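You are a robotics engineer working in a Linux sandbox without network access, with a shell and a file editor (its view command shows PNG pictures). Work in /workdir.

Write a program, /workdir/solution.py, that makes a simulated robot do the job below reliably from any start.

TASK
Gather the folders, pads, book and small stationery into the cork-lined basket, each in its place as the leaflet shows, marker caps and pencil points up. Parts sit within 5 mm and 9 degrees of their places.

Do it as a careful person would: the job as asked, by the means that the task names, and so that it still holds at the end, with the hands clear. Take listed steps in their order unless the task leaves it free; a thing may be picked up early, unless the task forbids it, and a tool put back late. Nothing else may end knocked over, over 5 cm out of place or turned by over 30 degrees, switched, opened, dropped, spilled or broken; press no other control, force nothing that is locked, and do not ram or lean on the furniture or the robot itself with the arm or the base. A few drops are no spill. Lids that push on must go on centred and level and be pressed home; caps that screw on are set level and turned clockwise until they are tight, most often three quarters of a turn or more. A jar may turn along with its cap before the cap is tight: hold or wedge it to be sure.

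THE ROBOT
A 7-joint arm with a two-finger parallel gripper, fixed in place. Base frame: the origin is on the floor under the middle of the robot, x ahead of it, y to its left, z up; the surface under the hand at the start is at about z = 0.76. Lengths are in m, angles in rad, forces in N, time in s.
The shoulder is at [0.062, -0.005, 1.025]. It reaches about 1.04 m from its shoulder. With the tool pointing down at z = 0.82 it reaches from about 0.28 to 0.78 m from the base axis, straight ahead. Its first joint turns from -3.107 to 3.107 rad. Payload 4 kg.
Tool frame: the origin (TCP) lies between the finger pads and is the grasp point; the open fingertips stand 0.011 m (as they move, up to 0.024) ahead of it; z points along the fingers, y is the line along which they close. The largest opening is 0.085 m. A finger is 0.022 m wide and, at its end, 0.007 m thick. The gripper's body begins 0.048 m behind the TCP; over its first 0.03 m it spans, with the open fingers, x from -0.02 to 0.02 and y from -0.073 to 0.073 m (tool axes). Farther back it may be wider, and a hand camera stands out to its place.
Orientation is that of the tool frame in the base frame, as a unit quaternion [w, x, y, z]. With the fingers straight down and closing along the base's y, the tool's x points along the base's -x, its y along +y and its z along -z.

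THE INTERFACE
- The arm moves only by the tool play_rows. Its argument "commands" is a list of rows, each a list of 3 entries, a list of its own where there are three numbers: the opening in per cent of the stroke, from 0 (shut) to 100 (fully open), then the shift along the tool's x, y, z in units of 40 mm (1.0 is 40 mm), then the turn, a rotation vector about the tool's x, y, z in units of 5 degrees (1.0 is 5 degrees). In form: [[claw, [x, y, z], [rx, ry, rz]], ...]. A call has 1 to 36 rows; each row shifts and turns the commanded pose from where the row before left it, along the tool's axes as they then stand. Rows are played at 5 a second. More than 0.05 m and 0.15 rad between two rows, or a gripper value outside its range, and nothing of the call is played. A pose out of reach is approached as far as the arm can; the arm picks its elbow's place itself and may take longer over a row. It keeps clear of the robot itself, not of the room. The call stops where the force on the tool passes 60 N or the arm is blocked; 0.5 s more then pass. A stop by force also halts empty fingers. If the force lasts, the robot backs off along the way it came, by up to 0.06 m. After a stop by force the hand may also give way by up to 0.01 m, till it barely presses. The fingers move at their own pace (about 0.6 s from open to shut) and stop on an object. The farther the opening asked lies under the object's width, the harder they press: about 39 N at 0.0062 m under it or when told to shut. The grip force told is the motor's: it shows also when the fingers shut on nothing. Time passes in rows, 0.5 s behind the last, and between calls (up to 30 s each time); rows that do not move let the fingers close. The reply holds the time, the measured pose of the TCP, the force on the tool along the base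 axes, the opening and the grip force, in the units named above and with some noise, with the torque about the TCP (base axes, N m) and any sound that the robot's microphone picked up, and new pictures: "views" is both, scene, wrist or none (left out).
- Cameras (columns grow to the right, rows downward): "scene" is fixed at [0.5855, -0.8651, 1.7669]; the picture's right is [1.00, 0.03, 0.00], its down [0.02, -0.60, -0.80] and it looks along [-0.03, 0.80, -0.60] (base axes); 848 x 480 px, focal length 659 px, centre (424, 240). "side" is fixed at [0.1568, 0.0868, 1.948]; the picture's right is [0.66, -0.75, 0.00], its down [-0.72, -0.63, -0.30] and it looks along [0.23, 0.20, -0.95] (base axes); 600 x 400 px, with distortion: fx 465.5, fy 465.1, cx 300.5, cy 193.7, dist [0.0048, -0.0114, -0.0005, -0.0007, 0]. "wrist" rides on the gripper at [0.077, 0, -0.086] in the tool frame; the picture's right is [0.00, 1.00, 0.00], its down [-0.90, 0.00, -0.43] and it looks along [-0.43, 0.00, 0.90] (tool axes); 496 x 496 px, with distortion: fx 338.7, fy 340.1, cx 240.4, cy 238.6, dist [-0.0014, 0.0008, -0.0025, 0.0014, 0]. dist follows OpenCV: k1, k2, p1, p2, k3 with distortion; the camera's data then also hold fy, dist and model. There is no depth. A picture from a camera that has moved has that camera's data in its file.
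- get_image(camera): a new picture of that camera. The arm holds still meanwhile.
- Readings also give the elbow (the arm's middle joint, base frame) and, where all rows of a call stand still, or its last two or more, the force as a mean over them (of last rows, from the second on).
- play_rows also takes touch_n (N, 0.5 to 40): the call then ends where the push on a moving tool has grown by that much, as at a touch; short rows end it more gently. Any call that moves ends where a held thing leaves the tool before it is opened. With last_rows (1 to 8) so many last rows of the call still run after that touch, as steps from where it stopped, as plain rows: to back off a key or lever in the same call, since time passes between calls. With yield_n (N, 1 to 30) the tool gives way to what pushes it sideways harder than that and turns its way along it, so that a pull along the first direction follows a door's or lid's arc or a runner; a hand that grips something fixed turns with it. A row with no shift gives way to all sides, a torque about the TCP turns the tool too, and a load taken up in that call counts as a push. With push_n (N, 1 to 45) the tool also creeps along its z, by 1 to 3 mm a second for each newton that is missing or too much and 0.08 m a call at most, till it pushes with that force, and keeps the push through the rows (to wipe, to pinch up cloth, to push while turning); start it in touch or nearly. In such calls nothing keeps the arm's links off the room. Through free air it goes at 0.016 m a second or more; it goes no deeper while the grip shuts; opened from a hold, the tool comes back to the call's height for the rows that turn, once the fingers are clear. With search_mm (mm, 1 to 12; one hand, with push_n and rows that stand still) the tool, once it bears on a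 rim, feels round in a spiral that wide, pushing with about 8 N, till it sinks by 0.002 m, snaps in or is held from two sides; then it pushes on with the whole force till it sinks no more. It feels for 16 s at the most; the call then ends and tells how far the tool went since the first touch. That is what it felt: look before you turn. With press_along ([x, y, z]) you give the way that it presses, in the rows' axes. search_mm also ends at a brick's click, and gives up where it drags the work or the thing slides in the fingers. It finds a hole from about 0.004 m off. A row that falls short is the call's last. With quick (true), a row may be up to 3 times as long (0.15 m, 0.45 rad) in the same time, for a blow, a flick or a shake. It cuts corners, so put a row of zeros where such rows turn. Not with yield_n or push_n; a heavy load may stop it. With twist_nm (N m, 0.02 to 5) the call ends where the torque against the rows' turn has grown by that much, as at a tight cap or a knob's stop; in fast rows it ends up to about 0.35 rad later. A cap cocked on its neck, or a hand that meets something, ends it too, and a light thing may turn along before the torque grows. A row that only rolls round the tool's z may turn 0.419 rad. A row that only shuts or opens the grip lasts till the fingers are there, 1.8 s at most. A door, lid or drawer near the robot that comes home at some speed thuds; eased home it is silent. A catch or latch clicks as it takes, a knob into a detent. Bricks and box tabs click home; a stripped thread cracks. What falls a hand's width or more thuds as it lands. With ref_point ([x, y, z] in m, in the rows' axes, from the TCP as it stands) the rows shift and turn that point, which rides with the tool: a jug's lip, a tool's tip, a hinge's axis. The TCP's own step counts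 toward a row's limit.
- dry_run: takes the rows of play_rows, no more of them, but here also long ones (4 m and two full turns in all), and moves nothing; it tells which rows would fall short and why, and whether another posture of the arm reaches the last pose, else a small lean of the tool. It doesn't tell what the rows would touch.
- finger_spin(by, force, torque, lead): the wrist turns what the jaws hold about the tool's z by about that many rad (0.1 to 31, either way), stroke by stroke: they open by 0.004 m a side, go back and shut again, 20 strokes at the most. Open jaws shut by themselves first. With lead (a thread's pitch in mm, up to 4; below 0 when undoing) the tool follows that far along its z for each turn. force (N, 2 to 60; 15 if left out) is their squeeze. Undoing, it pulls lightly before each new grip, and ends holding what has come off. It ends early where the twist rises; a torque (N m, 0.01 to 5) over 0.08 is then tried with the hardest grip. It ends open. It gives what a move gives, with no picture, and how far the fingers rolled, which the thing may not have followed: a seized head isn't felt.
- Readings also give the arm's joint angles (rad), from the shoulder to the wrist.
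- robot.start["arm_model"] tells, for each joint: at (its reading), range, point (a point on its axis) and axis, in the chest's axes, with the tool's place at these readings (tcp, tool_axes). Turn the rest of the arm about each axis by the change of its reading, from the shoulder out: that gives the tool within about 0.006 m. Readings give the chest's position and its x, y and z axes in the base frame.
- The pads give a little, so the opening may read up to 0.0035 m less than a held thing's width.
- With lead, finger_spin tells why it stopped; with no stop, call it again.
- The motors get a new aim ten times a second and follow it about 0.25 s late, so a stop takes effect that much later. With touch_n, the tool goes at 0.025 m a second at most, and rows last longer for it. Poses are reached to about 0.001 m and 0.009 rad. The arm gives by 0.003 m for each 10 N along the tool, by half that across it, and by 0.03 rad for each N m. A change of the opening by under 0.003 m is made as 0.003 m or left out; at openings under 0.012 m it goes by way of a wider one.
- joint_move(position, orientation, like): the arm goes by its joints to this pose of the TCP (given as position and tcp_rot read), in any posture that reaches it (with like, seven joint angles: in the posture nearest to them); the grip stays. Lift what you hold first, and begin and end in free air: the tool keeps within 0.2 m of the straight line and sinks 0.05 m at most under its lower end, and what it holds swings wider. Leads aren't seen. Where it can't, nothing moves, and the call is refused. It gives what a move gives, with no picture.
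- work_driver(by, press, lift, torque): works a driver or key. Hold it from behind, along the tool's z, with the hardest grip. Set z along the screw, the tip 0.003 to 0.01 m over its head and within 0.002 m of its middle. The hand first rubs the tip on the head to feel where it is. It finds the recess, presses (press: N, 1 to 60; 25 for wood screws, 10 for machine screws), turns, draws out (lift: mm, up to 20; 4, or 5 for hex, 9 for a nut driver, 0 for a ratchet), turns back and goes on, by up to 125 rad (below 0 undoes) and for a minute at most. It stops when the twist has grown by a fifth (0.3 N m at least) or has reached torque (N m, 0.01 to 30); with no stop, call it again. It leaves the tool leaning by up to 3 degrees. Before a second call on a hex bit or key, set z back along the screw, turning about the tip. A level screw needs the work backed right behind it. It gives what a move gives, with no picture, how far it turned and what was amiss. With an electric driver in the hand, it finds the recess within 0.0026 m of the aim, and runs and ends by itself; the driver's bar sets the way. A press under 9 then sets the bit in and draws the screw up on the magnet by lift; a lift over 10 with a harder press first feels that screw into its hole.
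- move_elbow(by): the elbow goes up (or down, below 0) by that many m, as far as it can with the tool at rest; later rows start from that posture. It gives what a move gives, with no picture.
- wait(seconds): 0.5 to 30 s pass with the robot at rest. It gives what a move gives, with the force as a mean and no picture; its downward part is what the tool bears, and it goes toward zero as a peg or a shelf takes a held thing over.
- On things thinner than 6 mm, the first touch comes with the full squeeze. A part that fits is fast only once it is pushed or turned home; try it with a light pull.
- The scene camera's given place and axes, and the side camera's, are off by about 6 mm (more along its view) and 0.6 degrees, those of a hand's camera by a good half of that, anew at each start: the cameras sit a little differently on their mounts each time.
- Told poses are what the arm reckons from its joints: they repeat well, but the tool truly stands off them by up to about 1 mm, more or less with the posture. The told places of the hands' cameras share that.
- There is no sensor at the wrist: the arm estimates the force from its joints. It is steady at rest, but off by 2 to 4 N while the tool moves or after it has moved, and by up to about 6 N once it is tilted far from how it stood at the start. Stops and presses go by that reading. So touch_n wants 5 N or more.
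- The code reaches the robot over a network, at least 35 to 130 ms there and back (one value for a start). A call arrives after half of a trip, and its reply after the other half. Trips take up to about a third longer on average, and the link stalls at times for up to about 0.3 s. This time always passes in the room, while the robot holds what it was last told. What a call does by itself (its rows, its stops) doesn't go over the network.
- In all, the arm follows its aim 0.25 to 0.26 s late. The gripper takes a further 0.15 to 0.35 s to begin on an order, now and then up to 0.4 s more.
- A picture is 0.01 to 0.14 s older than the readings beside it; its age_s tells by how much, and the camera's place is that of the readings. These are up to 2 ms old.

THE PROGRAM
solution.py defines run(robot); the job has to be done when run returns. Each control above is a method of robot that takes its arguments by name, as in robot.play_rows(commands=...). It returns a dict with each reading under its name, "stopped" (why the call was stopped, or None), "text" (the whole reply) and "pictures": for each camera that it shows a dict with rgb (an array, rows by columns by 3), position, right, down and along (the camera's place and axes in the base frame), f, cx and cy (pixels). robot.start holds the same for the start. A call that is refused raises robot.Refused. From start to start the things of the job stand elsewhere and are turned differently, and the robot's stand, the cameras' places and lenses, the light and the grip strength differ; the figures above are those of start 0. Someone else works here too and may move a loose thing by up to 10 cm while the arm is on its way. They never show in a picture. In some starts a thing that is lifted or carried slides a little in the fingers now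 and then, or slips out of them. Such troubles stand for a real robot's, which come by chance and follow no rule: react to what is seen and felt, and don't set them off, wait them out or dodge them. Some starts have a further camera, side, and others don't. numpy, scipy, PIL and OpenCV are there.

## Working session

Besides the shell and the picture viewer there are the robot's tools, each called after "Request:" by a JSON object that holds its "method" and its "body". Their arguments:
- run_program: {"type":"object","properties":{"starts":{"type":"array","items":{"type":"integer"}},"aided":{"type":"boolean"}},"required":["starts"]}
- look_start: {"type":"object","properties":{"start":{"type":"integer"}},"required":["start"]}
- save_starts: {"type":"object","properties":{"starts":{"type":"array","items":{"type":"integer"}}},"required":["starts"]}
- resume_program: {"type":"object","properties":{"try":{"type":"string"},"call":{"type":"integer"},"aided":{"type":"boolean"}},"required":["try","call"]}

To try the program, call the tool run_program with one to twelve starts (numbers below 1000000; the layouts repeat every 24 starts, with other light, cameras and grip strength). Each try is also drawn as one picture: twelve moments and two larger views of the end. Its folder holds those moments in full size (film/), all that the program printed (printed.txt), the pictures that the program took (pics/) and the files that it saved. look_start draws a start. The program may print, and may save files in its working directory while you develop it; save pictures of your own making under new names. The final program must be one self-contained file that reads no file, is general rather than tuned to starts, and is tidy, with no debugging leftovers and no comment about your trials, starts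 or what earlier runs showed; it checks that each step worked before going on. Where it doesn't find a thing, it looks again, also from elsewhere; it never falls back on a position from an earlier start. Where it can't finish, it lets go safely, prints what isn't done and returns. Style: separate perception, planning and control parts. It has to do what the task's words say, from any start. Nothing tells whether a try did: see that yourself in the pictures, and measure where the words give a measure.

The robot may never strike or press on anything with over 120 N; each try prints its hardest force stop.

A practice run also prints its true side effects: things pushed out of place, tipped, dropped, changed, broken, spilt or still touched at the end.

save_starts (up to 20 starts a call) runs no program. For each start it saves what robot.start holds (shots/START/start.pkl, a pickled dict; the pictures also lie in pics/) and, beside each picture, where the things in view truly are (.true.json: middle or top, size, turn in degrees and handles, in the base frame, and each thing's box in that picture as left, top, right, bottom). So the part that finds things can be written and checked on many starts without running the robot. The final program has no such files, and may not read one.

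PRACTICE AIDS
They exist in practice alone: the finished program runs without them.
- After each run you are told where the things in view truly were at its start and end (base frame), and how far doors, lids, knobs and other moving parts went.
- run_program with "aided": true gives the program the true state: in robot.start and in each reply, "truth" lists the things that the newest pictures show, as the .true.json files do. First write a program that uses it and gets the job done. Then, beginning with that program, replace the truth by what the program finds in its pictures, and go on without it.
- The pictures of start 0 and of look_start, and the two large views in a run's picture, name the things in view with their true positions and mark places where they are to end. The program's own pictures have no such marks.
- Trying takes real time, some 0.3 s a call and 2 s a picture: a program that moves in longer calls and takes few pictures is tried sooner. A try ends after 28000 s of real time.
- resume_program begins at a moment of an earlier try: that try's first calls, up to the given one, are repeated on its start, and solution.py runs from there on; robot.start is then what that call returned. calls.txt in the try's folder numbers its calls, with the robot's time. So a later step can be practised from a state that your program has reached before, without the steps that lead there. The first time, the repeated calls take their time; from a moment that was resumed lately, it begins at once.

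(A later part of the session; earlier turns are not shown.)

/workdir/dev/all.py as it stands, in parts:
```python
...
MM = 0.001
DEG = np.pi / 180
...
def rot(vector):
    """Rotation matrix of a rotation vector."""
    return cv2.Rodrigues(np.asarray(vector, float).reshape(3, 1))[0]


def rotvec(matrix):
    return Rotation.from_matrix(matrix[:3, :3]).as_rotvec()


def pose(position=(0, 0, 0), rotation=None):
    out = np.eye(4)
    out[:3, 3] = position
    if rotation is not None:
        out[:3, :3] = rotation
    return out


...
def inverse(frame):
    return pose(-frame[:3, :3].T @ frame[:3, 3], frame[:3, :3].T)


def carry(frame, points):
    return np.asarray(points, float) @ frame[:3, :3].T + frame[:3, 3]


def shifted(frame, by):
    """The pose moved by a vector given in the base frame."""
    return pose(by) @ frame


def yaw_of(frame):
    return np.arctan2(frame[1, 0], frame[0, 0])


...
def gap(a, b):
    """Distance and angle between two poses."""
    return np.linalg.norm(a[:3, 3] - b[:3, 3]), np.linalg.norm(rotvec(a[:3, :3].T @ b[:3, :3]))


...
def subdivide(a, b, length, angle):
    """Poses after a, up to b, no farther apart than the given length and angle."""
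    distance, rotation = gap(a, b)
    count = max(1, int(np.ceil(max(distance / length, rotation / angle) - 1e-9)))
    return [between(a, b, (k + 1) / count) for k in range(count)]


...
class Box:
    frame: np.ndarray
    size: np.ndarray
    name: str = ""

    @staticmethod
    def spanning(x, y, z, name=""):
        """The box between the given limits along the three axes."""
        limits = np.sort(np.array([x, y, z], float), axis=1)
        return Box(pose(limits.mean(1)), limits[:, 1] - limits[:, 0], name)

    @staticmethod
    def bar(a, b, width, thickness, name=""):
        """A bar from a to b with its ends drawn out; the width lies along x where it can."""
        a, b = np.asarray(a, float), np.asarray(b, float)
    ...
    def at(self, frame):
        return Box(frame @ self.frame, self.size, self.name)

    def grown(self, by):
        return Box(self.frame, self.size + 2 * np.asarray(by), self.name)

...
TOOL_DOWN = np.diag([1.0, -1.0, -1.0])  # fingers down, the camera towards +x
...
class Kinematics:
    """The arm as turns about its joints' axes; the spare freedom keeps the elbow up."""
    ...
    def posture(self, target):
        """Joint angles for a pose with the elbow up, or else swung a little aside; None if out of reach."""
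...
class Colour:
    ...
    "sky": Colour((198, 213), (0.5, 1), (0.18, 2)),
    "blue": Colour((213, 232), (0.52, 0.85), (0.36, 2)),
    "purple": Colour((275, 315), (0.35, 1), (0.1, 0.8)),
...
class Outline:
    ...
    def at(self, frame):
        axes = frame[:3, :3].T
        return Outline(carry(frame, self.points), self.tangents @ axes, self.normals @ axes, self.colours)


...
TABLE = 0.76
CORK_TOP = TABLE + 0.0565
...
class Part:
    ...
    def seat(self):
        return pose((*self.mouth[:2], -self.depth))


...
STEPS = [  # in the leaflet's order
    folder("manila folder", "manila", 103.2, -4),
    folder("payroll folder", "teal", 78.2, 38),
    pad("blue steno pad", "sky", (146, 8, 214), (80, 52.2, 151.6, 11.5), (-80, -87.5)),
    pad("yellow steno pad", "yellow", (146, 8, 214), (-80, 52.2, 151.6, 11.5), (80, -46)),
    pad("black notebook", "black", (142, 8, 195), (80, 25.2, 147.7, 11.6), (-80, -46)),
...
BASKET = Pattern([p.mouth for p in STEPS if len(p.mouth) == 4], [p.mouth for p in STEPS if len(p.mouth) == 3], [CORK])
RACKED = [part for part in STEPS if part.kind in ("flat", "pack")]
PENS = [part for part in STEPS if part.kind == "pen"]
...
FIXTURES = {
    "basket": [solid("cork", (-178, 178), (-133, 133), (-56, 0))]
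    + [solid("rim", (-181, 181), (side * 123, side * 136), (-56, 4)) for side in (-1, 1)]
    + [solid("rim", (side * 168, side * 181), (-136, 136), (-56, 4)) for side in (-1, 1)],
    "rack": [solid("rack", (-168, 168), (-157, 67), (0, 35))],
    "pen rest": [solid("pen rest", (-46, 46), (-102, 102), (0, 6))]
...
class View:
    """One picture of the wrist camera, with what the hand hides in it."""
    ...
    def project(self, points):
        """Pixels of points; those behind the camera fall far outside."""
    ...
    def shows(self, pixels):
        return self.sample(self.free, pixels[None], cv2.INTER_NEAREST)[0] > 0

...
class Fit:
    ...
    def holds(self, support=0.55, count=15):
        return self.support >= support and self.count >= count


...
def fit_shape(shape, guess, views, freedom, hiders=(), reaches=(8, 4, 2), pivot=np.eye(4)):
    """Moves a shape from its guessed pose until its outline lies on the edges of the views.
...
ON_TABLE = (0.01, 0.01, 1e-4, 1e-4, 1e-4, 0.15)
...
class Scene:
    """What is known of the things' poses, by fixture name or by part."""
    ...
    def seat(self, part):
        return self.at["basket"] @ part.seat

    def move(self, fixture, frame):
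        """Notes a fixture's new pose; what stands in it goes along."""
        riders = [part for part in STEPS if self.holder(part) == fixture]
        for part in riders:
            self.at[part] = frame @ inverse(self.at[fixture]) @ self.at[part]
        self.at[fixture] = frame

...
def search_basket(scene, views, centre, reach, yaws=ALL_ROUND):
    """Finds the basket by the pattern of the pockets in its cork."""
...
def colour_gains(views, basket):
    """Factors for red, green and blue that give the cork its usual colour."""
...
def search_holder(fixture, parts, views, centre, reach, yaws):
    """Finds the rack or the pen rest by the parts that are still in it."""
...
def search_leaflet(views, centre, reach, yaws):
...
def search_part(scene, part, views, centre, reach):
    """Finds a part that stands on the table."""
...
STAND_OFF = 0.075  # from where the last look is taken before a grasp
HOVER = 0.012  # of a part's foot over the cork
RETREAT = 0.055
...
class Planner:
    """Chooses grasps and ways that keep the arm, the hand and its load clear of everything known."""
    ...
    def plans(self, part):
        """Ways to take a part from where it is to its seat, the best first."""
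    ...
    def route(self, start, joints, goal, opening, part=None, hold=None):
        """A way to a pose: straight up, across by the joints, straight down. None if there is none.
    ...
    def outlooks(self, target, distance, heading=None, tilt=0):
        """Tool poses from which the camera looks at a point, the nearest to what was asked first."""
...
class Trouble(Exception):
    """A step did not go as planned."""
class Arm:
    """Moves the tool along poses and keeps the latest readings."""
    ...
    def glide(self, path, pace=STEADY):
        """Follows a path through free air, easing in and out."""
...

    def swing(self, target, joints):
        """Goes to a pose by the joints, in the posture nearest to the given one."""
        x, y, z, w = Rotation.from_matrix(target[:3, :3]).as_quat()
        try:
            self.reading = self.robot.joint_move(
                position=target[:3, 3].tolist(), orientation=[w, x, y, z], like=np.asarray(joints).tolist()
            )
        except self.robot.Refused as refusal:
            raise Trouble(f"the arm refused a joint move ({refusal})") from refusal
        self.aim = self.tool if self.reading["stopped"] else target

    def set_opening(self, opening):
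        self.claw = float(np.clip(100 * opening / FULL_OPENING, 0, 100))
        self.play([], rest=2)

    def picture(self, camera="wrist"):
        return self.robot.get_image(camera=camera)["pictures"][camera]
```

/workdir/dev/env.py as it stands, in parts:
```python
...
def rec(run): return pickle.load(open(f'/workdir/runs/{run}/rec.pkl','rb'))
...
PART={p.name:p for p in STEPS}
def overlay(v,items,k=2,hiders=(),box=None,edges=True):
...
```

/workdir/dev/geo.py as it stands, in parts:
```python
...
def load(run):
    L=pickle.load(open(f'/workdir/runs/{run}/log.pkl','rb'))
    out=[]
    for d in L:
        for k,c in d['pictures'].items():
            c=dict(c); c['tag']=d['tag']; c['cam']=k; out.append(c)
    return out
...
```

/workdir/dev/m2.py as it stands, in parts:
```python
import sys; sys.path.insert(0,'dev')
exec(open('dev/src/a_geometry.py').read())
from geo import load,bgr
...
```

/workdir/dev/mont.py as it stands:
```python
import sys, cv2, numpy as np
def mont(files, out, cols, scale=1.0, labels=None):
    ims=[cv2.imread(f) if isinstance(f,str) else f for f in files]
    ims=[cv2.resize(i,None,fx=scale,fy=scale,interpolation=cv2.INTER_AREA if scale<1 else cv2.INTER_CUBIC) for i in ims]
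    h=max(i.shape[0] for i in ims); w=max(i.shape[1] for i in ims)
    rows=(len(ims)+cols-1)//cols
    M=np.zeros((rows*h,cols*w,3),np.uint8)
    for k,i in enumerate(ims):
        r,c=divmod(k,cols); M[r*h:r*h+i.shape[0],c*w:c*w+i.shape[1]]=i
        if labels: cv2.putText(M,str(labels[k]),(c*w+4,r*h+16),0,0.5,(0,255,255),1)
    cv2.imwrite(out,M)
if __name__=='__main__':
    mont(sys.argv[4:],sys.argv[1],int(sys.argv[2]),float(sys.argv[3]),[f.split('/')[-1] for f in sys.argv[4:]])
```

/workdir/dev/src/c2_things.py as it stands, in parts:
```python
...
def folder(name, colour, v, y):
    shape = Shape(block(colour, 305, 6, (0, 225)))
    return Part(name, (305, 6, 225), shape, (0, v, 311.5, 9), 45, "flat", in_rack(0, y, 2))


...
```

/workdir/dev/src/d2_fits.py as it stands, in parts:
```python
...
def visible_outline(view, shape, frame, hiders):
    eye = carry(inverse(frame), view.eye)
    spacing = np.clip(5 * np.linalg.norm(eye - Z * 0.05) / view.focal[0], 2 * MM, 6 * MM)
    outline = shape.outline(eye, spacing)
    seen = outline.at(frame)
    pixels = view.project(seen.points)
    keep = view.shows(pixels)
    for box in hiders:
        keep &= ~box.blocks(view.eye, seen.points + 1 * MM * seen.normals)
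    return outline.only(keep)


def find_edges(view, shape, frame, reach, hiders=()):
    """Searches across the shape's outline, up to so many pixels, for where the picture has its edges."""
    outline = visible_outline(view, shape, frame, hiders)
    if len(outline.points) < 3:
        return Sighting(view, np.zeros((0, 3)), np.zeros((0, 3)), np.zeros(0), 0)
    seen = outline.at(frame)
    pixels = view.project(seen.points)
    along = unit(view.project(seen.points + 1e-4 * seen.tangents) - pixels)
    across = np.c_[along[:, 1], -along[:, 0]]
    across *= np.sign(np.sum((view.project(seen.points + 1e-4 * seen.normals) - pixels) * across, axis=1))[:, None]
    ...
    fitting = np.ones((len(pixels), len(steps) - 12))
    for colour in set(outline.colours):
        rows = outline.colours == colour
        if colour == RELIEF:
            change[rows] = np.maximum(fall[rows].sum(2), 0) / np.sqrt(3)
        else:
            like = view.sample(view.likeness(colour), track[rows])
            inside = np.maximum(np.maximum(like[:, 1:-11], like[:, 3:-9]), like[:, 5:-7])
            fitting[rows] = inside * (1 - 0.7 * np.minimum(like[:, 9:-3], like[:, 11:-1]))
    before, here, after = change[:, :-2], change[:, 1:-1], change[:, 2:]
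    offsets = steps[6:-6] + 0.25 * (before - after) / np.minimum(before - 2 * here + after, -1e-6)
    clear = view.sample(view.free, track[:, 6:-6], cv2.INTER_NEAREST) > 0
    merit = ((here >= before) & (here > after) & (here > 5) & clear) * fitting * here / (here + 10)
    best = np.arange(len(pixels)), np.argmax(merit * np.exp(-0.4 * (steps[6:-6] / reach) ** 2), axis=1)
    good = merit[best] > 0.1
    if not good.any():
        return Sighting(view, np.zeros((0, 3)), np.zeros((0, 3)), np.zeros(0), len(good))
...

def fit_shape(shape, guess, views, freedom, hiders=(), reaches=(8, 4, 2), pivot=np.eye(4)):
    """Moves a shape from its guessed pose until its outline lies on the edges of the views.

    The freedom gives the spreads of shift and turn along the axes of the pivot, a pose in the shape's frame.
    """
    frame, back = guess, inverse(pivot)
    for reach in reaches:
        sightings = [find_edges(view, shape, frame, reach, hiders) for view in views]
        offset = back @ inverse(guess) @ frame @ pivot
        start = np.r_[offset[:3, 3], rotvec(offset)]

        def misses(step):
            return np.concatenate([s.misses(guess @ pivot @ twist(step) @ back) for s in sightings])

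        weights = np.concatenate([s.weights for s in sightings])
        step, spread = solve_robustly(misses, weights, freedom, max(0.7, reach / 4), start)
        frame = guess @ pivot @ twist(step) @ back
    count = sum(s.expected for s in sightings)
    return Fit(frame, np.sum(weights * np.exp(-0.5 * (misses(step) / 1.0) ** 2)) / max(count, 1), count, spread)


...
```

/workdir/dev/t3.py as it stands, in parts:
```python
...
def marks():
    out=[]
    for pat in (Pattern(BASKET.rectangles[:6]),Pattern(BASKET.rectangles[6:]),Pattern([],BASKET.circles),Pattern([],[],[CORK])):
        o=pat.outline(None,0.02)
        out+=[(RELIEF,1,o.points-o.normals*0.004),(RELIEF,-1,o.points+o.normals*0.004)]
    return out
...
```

```bash
cd /workdir && python3 - <<'EOF'
p='dev/src/f_control.py';s=open(p).read()
s=s.replace('''    def swing(self, target, joints):''','''    def feel(self, legs, touch):
        """Follows (pose, row length) legs until the tool meets something. Returns why it stopped early, or None."""
        poses = []
        for end, length in legs:
            poses += subdivide(poses[-1] if poses else self.aim, end, length, self.GENTLE[1])
        for first in range(0, len(poses), self.ROWS_A_CALL - 1):
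            if self.play(poses[first:first + self.ROWS_A_CALL - 1], rest=1, touch_n=touch):
                break
        return self.reading["stopped"]

    def swing(self, target, joints):''')
s=s.rstrip()+'\n\n\n'
open(p,'w').write(s)
p='dev/src/c1_shapes.py';s=open(p).read()
s=s.replace('"blue": Colour((213, 232), (0.52, 0.85), (0.36, 2)),','"blue": Colour((213, 232), (0.47, 0.85), (0.26, 2)),')
open(p,'w').write(s)
EOF
cat >> dev/src/d3_scene.py <<'EOF'


def track_basket(scene, view, load=()):
    """The basket's pose, if the view shows it about where it was."""
    hiders = [box.grown(1.5 * MM) for box in scene.hiders(without=["basket"])] + list(load)
    return fit_shape(BASKET, scene.at["basket"], [view], (0.004, 0.004, 0.001, 0.002, 0.002, 0.02), hiders, (6, 3, 2))


def track_part(scene, part, views):
    """A part's pose, if the views show it about where it was."""
    play = 2 * DEG if part in RACKED or part in scene.placed else 1e-4
    freedom = (0.005, 0.005, 0.0005, play, 1e-4, 0.1 if part.turns else 1e-4)
    if scene.at[part][2, 2] < 0.9:
        level = pose(Z * part.size[2] / 2, scene.at[part][:3, :3].T)
        return fit_shape(part.shape, scene.at[part], views, ON_TABLE, scene.hiders([part]), (14, 7, 3, 2), level)
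    return fit_shape(part.shape, scene.at[part], views, freedom, scene.hiders([part]), (14, 7, 3, 2))


def track_held(part, view, hold):
    """A held part's pose: it may have slid or turned between the pads, but it lies flat on them."""
    freedom = (0.003, 0.0007, 0.003, 0.008, 0.04, 0.008)
    return fit_shape(part.shape, view.tool @ hold, [view], freedom, (), (14, 7, 3, 2), inverse(hold))
EOF
cat > dev/src/g_job.py <<'EOF'
# ======================================================================================
# The job
# ======================================================================================

CRUISING_HEIGHT = TABLE + 0.39
SURVEY = [(-0.38, 0.02), (-0.12, -0.2), (0.17, -0.2), (0.44, -0.15), (0.38, 0.1)]  # in the basket's frame
WIDER_SURVEY = [(-0.35, -0.22), (0.6, -0.05), (0.3, -0.33), (-0.45, 0.2), (0.05, 0.25), (0.0, -0.33)]
TOUCH = 8.0


class Job:
    def __init__(self, robot):
        self.arm = Arm(robot)
        self.scene = Scene()
        self.planner = Planner(self.arm.kinematics, self.scene)
        self.mount, self.gains = np.eye(4), (1, 1, 1)
        self.held = self.hold = None

    def run(self):
        self.arm.glide([shifted(self.arm.aim, Z * max(0.01, CRUISING_HEIGHT - self.arm.aim[2, 3]))])
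        self.find_basket()
        self.survey()
        for part in STEPS:
            self.stow(part)
        self.travel(next(self.planner.outlooks(self.scene.at["basket"][:3, 3], 0.5)))

    # ---- looking and getting about ----

    def look(self):
        view = View(self.arm.picture(), self.arm.opening, self.mount, self.gains)
        self.arm.aim = view.tool
        return view

    def way_to(self, goal, opening=None):
        opening = self.arm.opening if opening is None else opening
        return self.planner.route(self.arm.aim, self.arm.joints, goal, opening, self.held, self.hold)

    def cross(self, way):
        top, stages = way
        self.arm.glide([top])
        for target, joints in stages:
            self.arm.swing(target, joints)

    def lower(self, goal):
        stopped = self.arm.feel([(goal, 0.02)], TOUCH + 4)
        if stopped:
            raise Trouble(f"the way down was not free ({stopped})")

    def travel(self, goal):
        way = self.way_to(goal)
        if way is None:
            raise Trouble("there is no free way")
        self.cross(way)
        self.lower(goal)

    def view_of(self, target, distance, heading=None, tilt=0):
        """A view of a point from wherever the arm can get."""
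        for tool in itertools.islice(self.planner.outlooks(target, distance, heading, tilt), 6):
            if self.way_to(tool):
                self.travel(tool)
                return [self.look()]
        return []

    # ---- the survey ----

    def find_basket(self):
        for azimuth in np.array([20, -20, 55, 0, 40, -50, 85]) * DEG:
            centre = rot(Z * azimuth) @ X * 0.55 + Z * CORK_TOP
            views = self.view_of(centre, 0.5)
            found = search_basket(self.scene, views, centre, 0.25) if views else None
            if found and found.holds(0.75, 200) and self.calibrate(views, found.frame):
                return
        raise Trouble("the basket was not found")

    def calibrate(self, views, basket):
        """Learns the camera's mount and colour cast from views round the basket."""
        middle = basket[:3, 3]
        azimuth = np.arctan2(middle[1], middle[0])
        for roll in np.array([-90, 0, 90]) * DEG:
            self.travel(pose((*middle[:2], TABLE + 0.31), rot(Z * (azimuth + roll)) @ TOOL_DOWN))
            views.append(self.look())
        views += self.view_of(middle, 0.4, azimuth + np.pi, 35)
        mount, found = calibrate(views, basket)
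        trace("calibrate", mount=np.r_[mount[:3, 3], rotvec(mount)] * 1000, fit=found)  #DEV
        if found.holds(0.75):
            self.mount, self.gains = mount, colour_gains(views, found.frame)
            self.scene.at["basket"] = found.frame
        return found.holds(0.75)

    def survey(self):
        basket, views = self.scene.at["basket"], []
        for spots in [SURVEY] + [[spot] for spot in WIDER_SURVEY]:
            for spot in spots:
                views += self.view_of(carry(basket, (*spot, 0)), 0.45)
            if self.find_things(views):
                break
        self.planner.surveyed = True

    def find_things(self, views):
        """Searches the views for whatever is not known yet; tells whether all is known now."""
        scene, basket = self.scene, self.scene.at["basket"]
        for fixture, parts, side in (("rack", RACKED, -0.36), ("pen rest", PENS, 0.34)):
            if fixture not in scene.at:
                centre, yaws = carry(basket, X * side), yaw_of(basket) + np.arange(30, 151, 2) * DEG
                found = search_holder(fixture, parts, facing(views, centre), centre, 0.25, yaws)
                trace(fixture, fit=found)  #DEV
                if found.holds(0.4):
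                    scene.at[fixture] = found.frame
                    scene.at.update({part: found.frame @ part.home for part in parts})
        if "leaflet" not in scene.at:
            found = search_leaflet(views, carry(basket, (0.35, 0.2, 0)), 0.25, yaw_of(basket) + np.arange(-50, 51, 3) * DEG)
            trace("leaflet", fit=found)  #DEV
            if found.holds(0.7):
                scene.at["leaflet"] = found.frame
        for part in STEPS:
            if part.kind == "small" and part not in scene.at:
                found = search_part(scene, part, views, carry(basket, (0.1, -0.1, 0)), 0.55)
                trace(part.name, fit=found)  #DEV
                if found.holds(0.4):
                    scene.at[part] = found.frame
        return len(scene.at) == len(STEPS) + len(FIXTURES)

    # ---- one part ----

    def stow(self, part):
        trace("==== " + part.name, job=self)  #DEV
        plan = self.approach(part)
        self.take(part, plan)
        self.bring(part, plan)
        self.insert(part, plan)
        self.let_go(part, plan)

    def choose(self, part):
        """The best plan for a part for which there are free ways, and the way to the part."""
        for plan in itertools.islice(self.planner.plans(part), 40):
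            tool = self.scene.at[part] @ plan.take
            way = self.way_to(tool @ pose(-Z * STAND_OFF), plan.grasp.wide)
            if way and self.planner.can_deliver(part, plan):
                return plan, way
        raise Trouble("there is no way to take it")

    def approach(self, part):
        """Brings the open hand before a part and makes sure of where the part is."""
        for _ in range(4):
            plan, way = self.choose(part)
            trace("plan", cost=plan.cost, short=(plan.release[2, 3] + part.depth) * 1000, lean=np.degrees(np.arccos(plan.release[2, 2])))  #DEV
            stand_off = self.scene.at[part] @ plan.take @ pose(-Z * STAND_OFF)
            self.cross(way)
            self.arm.set_opening(plan.grasp.wide)
            self.lower(stand_off)
            found = track_part(self.scene, part, [self.look()])
            trace("track", fit=found, was=self.scene.at[part])  #DEV
            if found.holds(0.35):
                self.scene.at[part] = found.frame
                return plan
            raise Trouble("it is not where it was")

    def take(self, part, plan):
        tool = self.scene.at[part] @ plan.take
        self.arm.glide([tool @ pose(-Z * 0.05)])
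        stopped = self.arm.feel([(tool @ pose(-Z * 0.03), 0.01), (tool, 0.003)], TOUCH)
        if stopped:
            raise Trouble(f"the fingers met something ({stopped})")
        self.arm.set_opening(0)
        trace("grip", width=self.arm.opening * 1000, want=plan.grasp.width * 1000, force=self.arm.force)  #DEV
        if abs(self.arm.opening - plan.grasp.width) > 4.5 * MM:
            raise Trouble("the fingers did not close on it")
        self.held, self.hold = part, inverse(plan.grasp.tool)
        del self.scene.at[part]
        self.arm.glide([shifted(tool, Z * plan.lift)], Arm.GENTLE)

    def over_seat(self, plan):
        """The tool's pose with the held part over its pocket."""
        end = self.scene.at["basket"] @ plan.release
        return shifted(end, Z * (self.scene.at["basket"][2, 3] + HOVER - end[2, 3])) @ inverse(self.hold)

    def bring(self, part, plan):
        self.travel(self.over_seat(plan))
        for _ in range(3):
            view = self.look()
            held = track_held(part, view, self.hold)
            trace("held", fit=held, was=view.tool @ self.hold)  #DEV
            if held.holds(0.35):
                self.hold = inverse(view.tool) @ held.frame
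            basket = track_basket(self.scene, view, [body.at(view.tool @ self.hold).grown(MM) for body in part.bodies])
            trace("basket", fit=basket, was=self.scene.at["basket"])  #DEV
            if not basket.holds(0.6):
                raise Trouble("the basket is not where it was")
            self.scene.move("basket", basket.frame)
            goal = self.over_seat(plan)
            distance, angle = gap(goal @ self.hold, view.tool @ self.hold)
            self.arm.glide([goal], Arm.GENTLE)
            if distance < 3 * MM and angle < 2 * DEG:
                break

    def insert(self, part, plan):
        basket = self.scene.at["basket"]
        for offset in np.array([(0, 0), (0, 1), (0, -1), (1, 0), (-1, 0), (0, 2), (0, -2)]) * 1.3 * MM:
            aside = basket[:3, :2] @ offset
            over = shifted(self.over_seat(plan), aside)
            end = shifted(basket @ plan.release @ inverse(self.hold), aside + Z * 0.5 * MM)
            mouth = shifted(over, -Z * min(HOVER + 3 * MM, over[2, 3] - end[2, 3]))
            stopped = self.arm.feel([(shifted(over, -Z * (HOVER - 4 * MM)), 4 * MM), (mouth, MM), (end, 2 * MM)], TOUCH)
            sunk = basket[2, 3] - (self.arm.tool @ self.hold)[2, 3]
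            trace("insert", offset=offset * 1000, sunk=sunk * 1000, force=self.arm.force, stopped=stopped)  #DEV
            if not stopped or sunk > 6 * MM:
                return
            self.arm.glide([shifted(self.arm.aim, Z * 6 * MM)], Arm.GENTLE)
        raise Trouble("it does not go into its pocket")

    def let_go(self, part, plan):
        self.arm.set_opening(plan.grasp.ajar)
        self.held = self.hold = None
        self.scene.at[part] = self.scene.seat(part)
        self.scene.placed.add(part)
        self.arm.glide([self.arm.aim @ pose(-Z * RETREAT)], Arm.GENTLE)
        view = self.look()
        found = fit_shape(part.shape, self.scene.at[part], [view], (0.002, 0.002, 0.01, 0.04, 0.02, 0.03), self.scene.hiders([part, "basket"]) + [FIXTURES["basket"][0].at(self.scene.at["basket"])], (14, 7, 3, 2))
        trace("seated", fit=found, was=self.scene.at[part])  #DEV


def run(robot):
    robot = Recorder(robot)  #DEV
    try:
        Job(robot).run()
    except Trouble as trouble:
        print(f"Not done: {trouble}.")
    finally:  #DEV
        robot.save()  #DEV
EOF
cat >> dev/src/d3_scene.py <<'EOF'


def facing(views, point, count=2):
    """The views that have a point nearest to their middle."""
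    return sorted(views, key=lambda view: np.linalg.norm(view.project(point) - view.centre))[:count]


EOF
python3 - <<'EOF'
p='/workdir/dev/src/e_planning.py';s=open(p).read()
s=s.replace('''    @staticmethod
    def taking(''','''    def can_deliver(self, part, plan):
        lifted = shifted(self.scene.at[part] @ plan.take, Z * plan.lift)
        over = shifted(self.scene.at["basket"] @ plan.release @ plan.grasp.tool, Z * (part.depth + HOVER))
        joints = self.kinematics.posture(lifted)
        return joints is not None and self.route(lifted, joints, over, plan.grasp.width, part, inverse(plan.grasp.tool))

    @staticmethod
    def taking(''').lstrip('\n').rstrip()+'\n\n\n'
open(p,'w').write(s)
for f in ('a_geometry','b_robot','c1_shapes','c2_things','d1_views','d2_fits','d3_scene'):
    p=f'/workdir/dev/src/{f}.py';s=open(p).read();open(p,'w').write(s.lstrip('\n').rstrip()+'\n\n\n')
EOF
cat > dev/rec.py <<'EOF'
import pickle as _pickle, time as _time, copy as _copy, traceback as _tb
_LOG=[];_LINES=[];_SNAP={}
class Recorder:
    def __init__(s,r): s._r=r; s.start=r.start; s.Refused=r.Refused; _LOG.clear();_LINES.clear();_SNAP.clear();_LOG.append(('start',{},s.strip(r.start)))
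    def strip(s,o):
        o=dict(o)
        if o.get('pictures'): o['pictures']={k:dict(v,rgb=cv2.imencode('.png',np.asarray(v['rgb']))[1]) for k,v in o['pictures'].items()}
        return o
    def __getattr__(s,n):
        f=getattr(s._r,n)
        def g(**k):
            try: o=f(**k)
            except s.Refused as e: _LOG.append((n,k,{'refused':str(e)}));trace('REFUSED',why=str(e));raise
            _LOG.append((n,k,s.strip(o)))
            if o.get('stopped'): trace('STOP',call=n,why=o['stopped'],force=np.array(o['wrist_force']))
            return o
        return g
    def save(s):
        _pickle.dump(_LOG,open('rec.pkl','wb'));_pickle.dump(_SNAP,open('snap.pkl','wb'));open('trace.txt','w').write('\n'.join(_LINES)+'\n')
def _nm(k): return k if isinstance(k,str) else k.name
def trace(label,job=None,fit=None,was=None,**kw):
    n=len(_LOG)-1;t='%4d %s'%(n,label)
    if job is not None:
        _SNAP[n]=dict(at={_nm(k):v.copy() for k,v in job.scene.at.items()},placed=[p.name for p in job.scene.placed],mount=job.mount,gains=job.gains,claw=job.arm.claw,label=label)
        t+=' t=%.0f'%job.arm.reading['time']
    if fit is not None:
        _SNAP[(n,label)]=(fit.frame,was)
        t+=' sup %.2f n %d'%(fit.support,fit.count)
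        if was is not None:
            d=inverse(was)@fit.frame;t+=' d %s r %s'%(' '.join('%.1f'%x for x in d[:3,3]*1000),' '.join('%.1f'%x for x in np.degrees(rotvec(d))))
    for k,v in kw.items(): t+=' %s %s'%(k,' '.join('%.1f'%x for x in np.ravel(v)) if isinstance(v,(float,np.ndarray)) else v)
    _LINES.append(t)
EOF
cat > dev/build.py <<'EOF'
import glob,sys,re
src=''.join(open(f).read() for f in sorted(glob.glob('/workdir/dev/src/*.py')))
devsrc=src.rstrip()+'\n\n\n'+open('/workdir/dev/rec.py').read()
def load_all(g): open('/workdir/dev/all.py','w').write(devsrc); exec(compile(devsrc,'/workdir/dev/all.py','exec'),g)
if __name__=='__main__':
    if sys.argv[1:]==['final']:
        open('/workdir/solution.py','w').write(''.join(l for l in src.splitlines(True) if not l.rstrip().endswith('#DEV')).rstrip()+'\n')
    else:
        open('/workdir/solution.py','w').write(devsrc+''.join('\n\n'+open(f).read() for f in sys.argv[1:]))
    open('/workdir/dev/all.py','w').write(devsrc)
EOF
python3 dev/build.py && python3 -c "import ast;ast.parse(open('/workdir/solution.py').read())"
```

```text
(no output)
```

Request:
{"method": "run_program", "body": {"starts": [0]}}

```text
start 0: the program ran to its end; ended at 147 s after 72 calls; force stops 0; side effects: none; picture: runs/007_start0/film.png
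truly, at the start (base frame, m): manila folder middle [0.132, 0.612, 0.878], turned 41.0 degrees; payroll folder middle [0.105, 0.644, 0.878], turned 41.0 degrees; steno pad middle [0.222, 0.63, 0.872], turned 41.0 degrees; steno pad middle [0.129, 0.493, 0.872], turned 41.0 degrees; spiral notebook middle [0.25, 0.598, 0.862], turned 41.0 degrees; spiral notebook middle [0.101, 0.525, 0.862], turned 41.0 degrees; paperback book middle [0.262, 0.553, 0.852], turned 41.0 degrees; battery pack middle [0.149, 0.455, 0.82], turned 41.0 degrees; pencil middle [0.667, 0.14, 0.779], turned -44.0 degrees; pencil middle [0.725, 0.085, 0.779], turned -44.0 degrees; flip chart marker middle [0.696, 0.112, 0.783], turned -44.0 degrees; flip chart marker middle [0.754, 0.056, 0.783], turned -44.0 degrees; flip chart marker middle [0.639, 0.168, 0.783], turned -44.0 degrees; stapler middle [0.348, 0.142, 0.774], turned -174.0 degrees; stapler middle [0.164, 0.324, 0.774], turned 23.0 degrees; wall charger middle [0.431, 0.102, 0.79], turned 33.0 degrees
truly, at the end (base frame, m): manila folder middle [0.519, 0.404, 0.88], turned -45.0 degrees; payroll folder middle [0.105, 0.644, 0.878], turned 41.0 degrees; steno pad middle [0.222, 0.63, 0.872], turned 41.0 degrees; steno pad middle [0.129, 0.493, 0.872], turned 41.0 degrees; spiral notebook middle [0.25, 0.598, 0.862], turned 41.0 degrees; spiral notebook middle [0.101, 0.525, 0.862], turned 41.0 degrees; paperback book middle [0.262, 0.553, 0.852], turned 41.0 degrees; battery pack middle [0.149, 0.455, 0.82], turned 41.0 degrees; pencil middle [0.667, 0.14, 0.779], turned -44.0 degrees; pencil middle [0.725, 0.085, 0.779], turned -44.0 degrees; flip chart marker middle [0.696, 0.112, 0.783], turned -44.0 degrees; flip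 chart marker middle [0.754, 0.056, 0.783], turned -44.0 degrees; flip chart marker middle [0.639, 0.168, 0.783], turned -44.0 degrees; stapler middle [0.348, 0.142, 0.774], turned -174.0 degrees; stapler middle [0.164, 0.324, 0.774], turned 23.0 degrees; wall charger middle [0.431, 0.102, 0.79], turned 33.0 degrees
Not done: it is not where it was.
```

```bash
cd /workdir && cat runs/007_start0/trace.txt; ls runs/007_start0 runs/007_start0/film
```

```text
  22 calibrate sup 0.99 n 5216 mount 0.8 -3.2 -3.9 -2.9 1.2 -7.4
  44 rack sup 0.59 n 761
  44 pen rest sup 0.78 n 884
  44 leaflet sup 0.93 n 249
  44 yellow stapler sup 0.76 n 77
  44 red stapler sup 0.88 n 124
  44 teal charger sup 0.57 n 72
  44 grey charger sup 0.62 n 29
  44 glue stick sup 0.64 n 116
  44 pink cube sup 0.93 n 121
  44 staple box sup 0.64 n 132
  44 ==== manila folder t=77
  44 plan cost 1.0 short 0.0 lean 0.0
  50 track sup 0.88 n 79 d 0.0 -0.2 0.3 r 0.1 -0.0 -0.0
  53 grip width 6.0 want 6.0 force 0.1 -0.2 -0.6
  59 held sup 0.85 n 28 d 3.1 -1.0 -0.4 r -0.0 -0.8 0.2
  59 basket sup 0.95 n 488 d 0.4 -1.2 0.2 r -0.1 0.0 0.1
  61 held sup 0.79 n 28 d 0.3 0.0 -0.1 r -0.0 -0.1 -0.0
  61 basket sup 0.95 n 491 d 0.1 0.2 0.0 r -0.0 0.0 0.0
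  63 insert offset 0.0 0.0 sunk 45.1 force -0.6 2.1 -1.4 stopped None
  66 seated sup 0.89 n 71 d 0.0 -0.0 1.6 r 0.1 -0.1 0.0
  66 ==== payroll folder t=131
  66 plan cost 1.8 short 0.0 lean 0.0
  72 track sup 0.30 n 166 d 15.1 -0.7 -0.0 r -0.6 0.0 0.1
runs/007_start0:
calls.txt
film
film.png
pics
printed.txt
rec.pkl
snap.pkl
solution.py
trace.txt

runs/007_start0/film:
00_0s.png
01_20s.png
02_35s.png
03_40s.png
04_51s.png
05_62s.png
06_72s.png
07_88s.png
08_103s.png
09_117s.png
10_138s.png
11_147s.png
```

View /workdir/runs/007_start0/film.png

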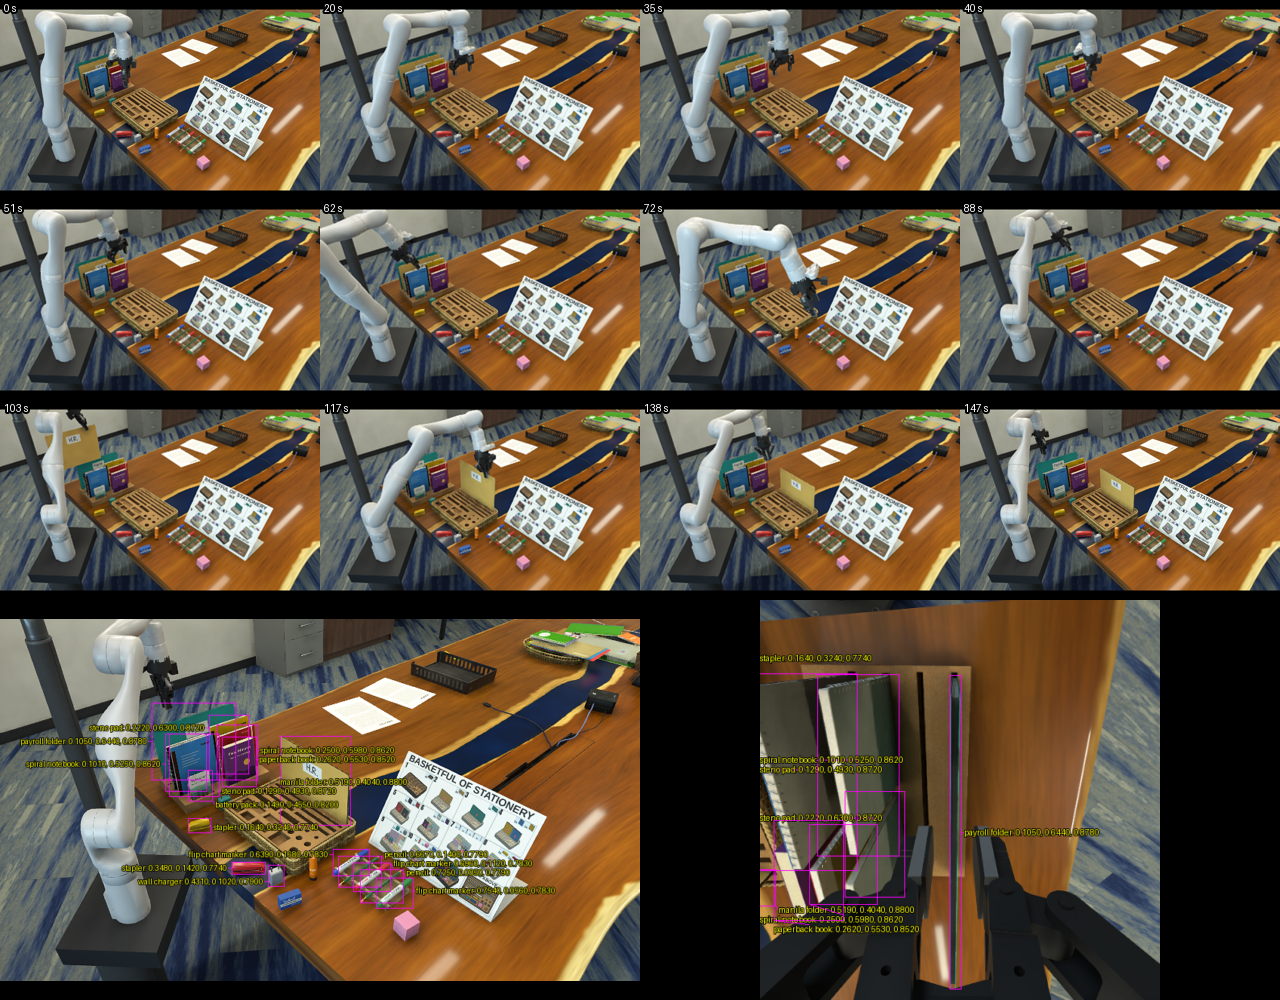

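```bash
cd /workdir && cat >> dev/env.py <<'EOF'
import glob,os
def rundir(r): return sorted(glob.glob(f'/workdir/runs/{r}*'))[0] if not os.path.isdir(f'/workdir/runs/{r}') else f'/workdir/runs/{r}'
class Run:
    def __init__(s,r):
        s.d=rundir(r);s.log=pickle.load(open(s.d+'/rec.pkl','rb'));s.snap=pickle.load(open(s.d+'/snap.pkl','rb'));s.marks=sorted(k for k in s.snap if isinstance(k,int))
    def state(s,n): return s.snap[max([m for m in s.marks if m<n] or s.marks[:1])]
    def part(s,n): return PART.get(s.state(n)['label'][5:])
    def scene(s,n):
        st=s.state(n);sc=Scene();sc.at={PART.get(k,k):v for k,v in st['at'].items()};sc.placed={PART[k] for k in st['placed']};return sc
    def reading(s,n): return next(o for _,_,o in s.log[n::-1] if 'grip_width' in o)
    def picture(s,n,cam='wrist'):
        p=dict(s.log[n][2]['pictures'][cam]);p['rgb']=cv2.imdecode(p['rgb'],1);return p
    def view(s,n):
        st=s.state(n) if s.marks else dict(mount=np.eye(4),gains=(1,1,1));return View(s.picture(n),s.reading(n)['grip_width'],st['mount'],st['gains'])
    def fits(s,n): return {k[1]:v for k,v in s.snap.items() if isinstance(k,tuple) and k[0]==n}
    def shots(s): return [i for i,(n,k,o) in enumerate(s.log) if n=='get_image']
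    def planner(s,n):
        P=Planner(Kinematics(s.log[0][2]),s.scene(n));P.surveyed=True;return P
EOF
cat > dev/show.py <<'EOF'
from env import *
# show.py run n[:x,y,r] ... : pictures with the traced fits
R=Run(sys.argv[1]);ims=[]
for a in sys.argv[2:]:
    bare=a.endswith('b');a=a.rstrip('b')
    n=int(a.split(':')[0]);v=R.view(n);p=R.part(n)
    items=[] if bare else [(BASKET if l=='basket' else PART[l].shape if l in PART else p.shape,f[0]) for l,f in R.fits(n).items() if l in PART or l in('basket','held','track','seated')]
    if ':' in a:
        x,y,r=map(int,a.split(':')[1].split(','));k=int(np.ceil(248/r));im=overlay(v,items,k)[max(0,y-r)*k:(y+r)*k,max(0,x-r)*k:(x+r)*k];im=cv2.resize(im,(496,496),interpolation=cv2.INTER_AREA)
    else: im=overlay(v,items,1)
    im=np.ascontiguousarray(im);cv2.putText(im,str(n),(4,16),0,.6,(0,255,255),2);ims.append(im)
mont(ims,'/workdir/dev/a.png',min(3,len(ims)),1.0 if len(ims)<=6 else 0.85)
EOF
python3 dev/show.py 007 50 59 61 66 72 72:280,130,70
```

```text
(no output)
```

View /workdir/dev/a.png

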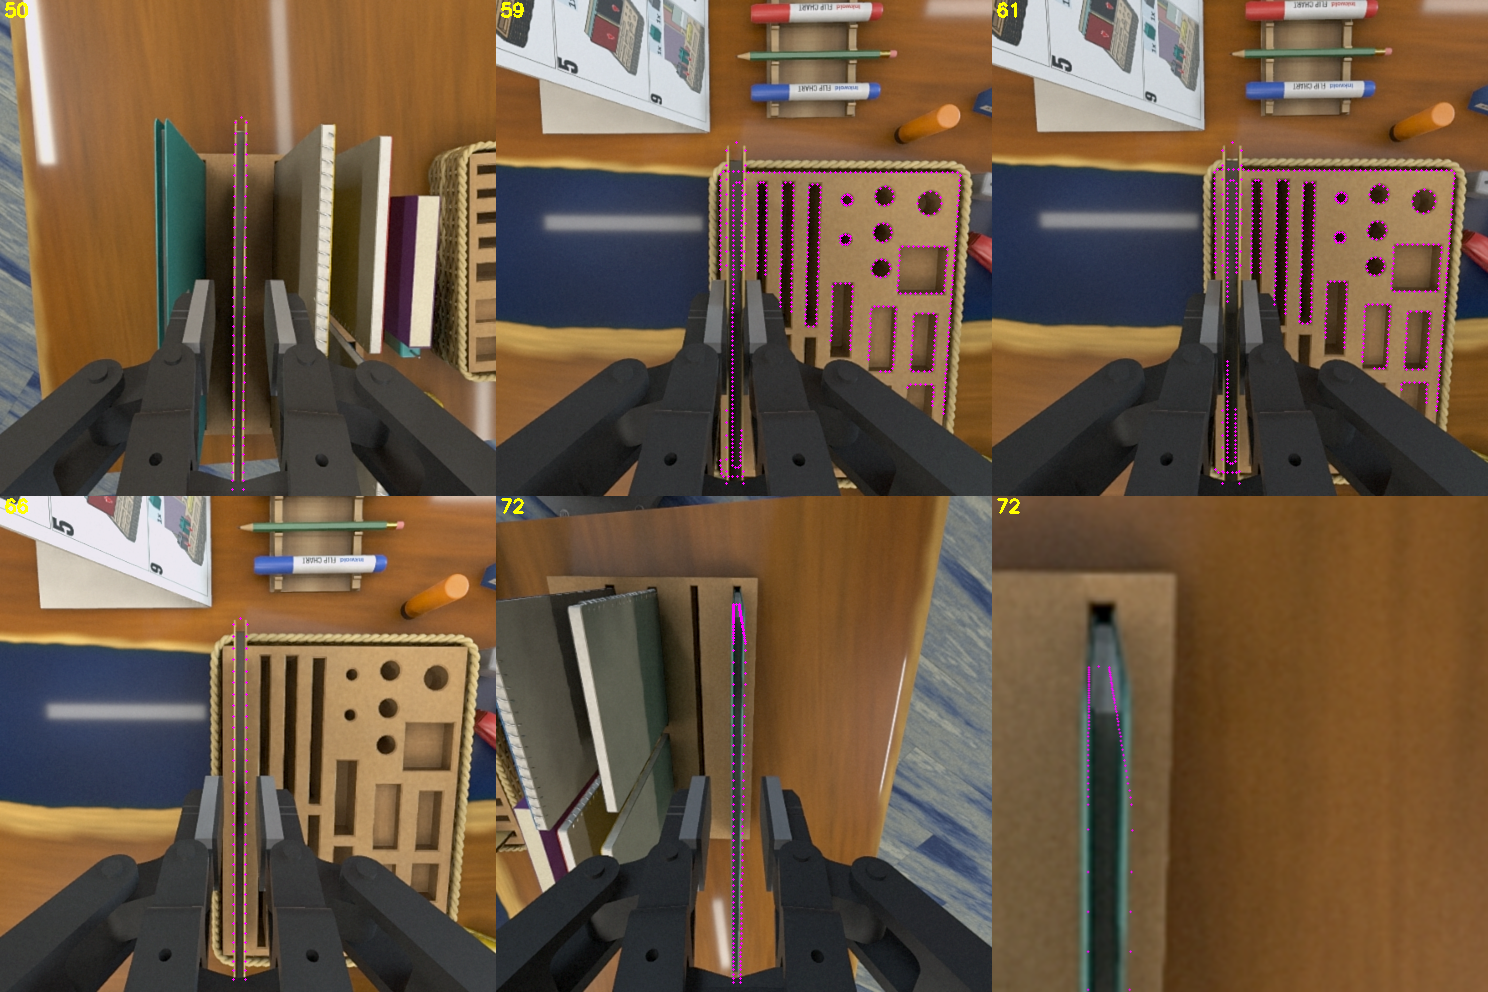

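```bash
cd /workdir && python3 - <<'EOF'
p='dev/src/d2_fits.py';s=open(p).read()
s=s.replace('''    keep = view.shows(pixels)
    for box in hiders:''','''    share = np.linalg.norm(view.project(seen.points + spacing * seen.tangents) - pixels, axis=1) / 3.5
    keep = view.shows(pixels) & (np.diff(np.floor(np.r_[0, np.cumsum(np.minimum(share, 1))] + 0.5)) > 0)
    for box in hiders:''')
s=s.replace('''def find_edges(view, shape, frame, reach, hiders=()):
    """Searches across the shape's outline, up to so many pixels, for where the picture has its edges."""''','''def find_edges(view, shape, frame, reach, hiders=(), leniency=0.0):
    """Searches across the shape's outline, up to so many pixels, for where the picture has its edges.

    The leniency is what an edge counts that has not the expected colour inside.
    """''')
s=s.replace("fitting[rows] = inside * (1","fitting[rows] = np.maximum(inside, leniency) * (1")
s=s.replace("reaches=(8, 4, 2), pivot=np.eye(4)):","reaches=(8, 4, 2), pivot=np.eye(4), leniency=0.0):")
s=s.replace("[find_edges(view, shape, frame, reach, hiders) for view in views]","[find_edges(view, shape, frame, reach, hiders, leniency) for view in views]")
open(p,'w').write(s)
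p='dev/src/d3_scene.py';s=open(p).read()
s=s.replace("freedom = (0.005, 0.005, 0.0005, play, 1e-4, 0.1 if part.turns else 1e-4)","freedom = (0.001 if part in RACKED else 0.005, 0.005, 0.0003, play, 1e-4, 0.1 if part.turns else 1e-4)")
s=s.replace("scene.hiders([part]), (14, 7, 3, 2), level)","scene.hiders([part]), (14, 7, 3, 2), level, 0.3)")
s=s.replace("scene.hiders([part]), (14, 7, 3, 2))","scene.hiders([part]), (14, 7, 3, 2), leniency=0.3)")
s=s.replace("(14, 7, 3, 2), inverse(hold))","(14, 7, 3, 2), inverse(hold), 0.3)")
s=s.replace("freedom = (0.003, 0.0007, 0.003, 0.008, 0.04, 0.008)","freedom = (0.002, 0.0005, 0.002, 0.005, 0.005 if part.kind == \"flat\" else 0.03, 0.005)")
open(p,'w').write(s)
p='dev/src/g_job.py';s=open(p).read()
s=s.replace("if found.holds(0.35):\n                self.scene.at[part]","if found.holds(0.25):\n                self.scene.at[part]")
open(p,'w').write(s)
p='dev/src/c2_things.py';s=open(p).read()
s=s.replace('(0, v, 311.5, 9), 45,','(0, v, 311.5, 9), 49,')
open(p,'w').write(s)
EOF
cat > dev/t8.py <<'EOF'
from env import *
R=Run('007')
for n in (50,72):
    sc=R.scene(n);p=R.part(n);f=track_part(sc,p,[R.view(n)]);trace('t',fit=f,was=sc.at[p])
print('\n'.join(_LINES) if '_LINES' in globals() else '')
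import env;print('\n'.join(env._LINES))
sc=R.scene(72);print(carry(inverse(sc.at['basket']),[0.519,0.404,0.88]),sc.at['basket'][:3,3])
EOF
python3 dev/t8.py; python3 dev/build.py
```

```text
  -1 t sup 0.90 n 77 d 0.0 -0.2 0.1 r 0.1 -0.0 -0.0
  -1 t sup 0.51 n 118 d 0.6 -1.7 -0.1 r -0.7 0.0 -0.0
[0.0008 0.1039 0.0646] [0.4451 0.3308 0.8155]
```

Request:
{"method": "run_program", "body": {"starts": [0], "aided": true}}

```text
start 0: the program ran to its end; ended at 578 s after 248 calls; force stops 0; side effects: tidy pencil b is still touched; picture: runs/008_start0/film.png
truly, at the start (base frame, m): manila folder middle [0.132, 0.612, 0.878], turned 41.0 degrees; payroll folder middle [0.105, 0.644, 0.878], turned 41.0 degrees; steno pad middle [0.222, 0.63, 0.872], turned 41.0 degrees; steno pad middle [0.129, 0.493, 0.872], turned 41.0 degrees; spiral notebook middle [0.25, 0.598, 0.862], turned 41.0 degrees; spiral notebook middle [0.101, 0.525, 0.862], turned 41.0 degrees; paperback book middle [0.262, 0.553, 0.852], turned 41.0 degrees; battery pack middle [0.149, 0.455, 0.82], turned 41.0 degrees; pencil middle [0.667, 0.14, 0.779], turned -44.0 degrees; pencil middle [0.725, 0.085, 0.779], turned -44.0 degrees; flip chart marker middle [0.696, 0.112, 0.783], turned -44.0 degrees; flip chart marker middle [0.754, 0.056, 0.783], turned -44.0 degrees; flip chart marker middle [0.639, 0.168, 0.783], turned -44.0 degrees; stapler middle [0.348, 0.142, 0.774], turned -174.0 degrees; stapler middle [0.164, 0.324, 0.774], turned 23.0 degrees; wall charger middle [0.431, 0.102, 0.79], turned 33.0 degrees
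truly, at the end (base frame, m): manila folder middle [0.521, 0.403, 0.88], turned -45.0 degrees; payroll folder middle [0.503, 0.394, 0.88], turned -45.0 degrees; steno pad middle [0.426, 0.427, 0.875], turned -45.0 degrees; steno pad middle [0.541, 0.311, 0.875], turned -45.0 degrees; spiral notebook middle [0.407, 0.407, 0.865], turned -45.0 degrees; spiral notebook middle [0.515, 0.29, 0.865], turned -45.0 degrees; paperback book middle [0.373, 0.395, 0.86], turned -45.0 degrees; battery pack middle [0.449, 0.32, 0.843], turned -46.0 degrees; pencil middle [0.51, 0.258, 0.86], turned -13.0 degrees; pencil middle [0.538, 0.229, 0.914], turned -28.0 degrees; flip chart marker middle [0.698, 0.111, 0.783], turned -44.0 degrees; flip chart marker middle [0.755, 0.055, 0.783], turned -44.0 degrees; flip chart marker middle [0.64, 0.166, 0.783], turned -44.0 degrees; stapler middle [0.164, 0.324, 0.774], turned 23.0 degrees; wall charger middle [0.431, 0.102, 0.79], turned 33.0 degrees; wall charger middle [0.228, 0.429, 0.79], turned -138.0 degrees
Not done: the basket is not where it was.
```

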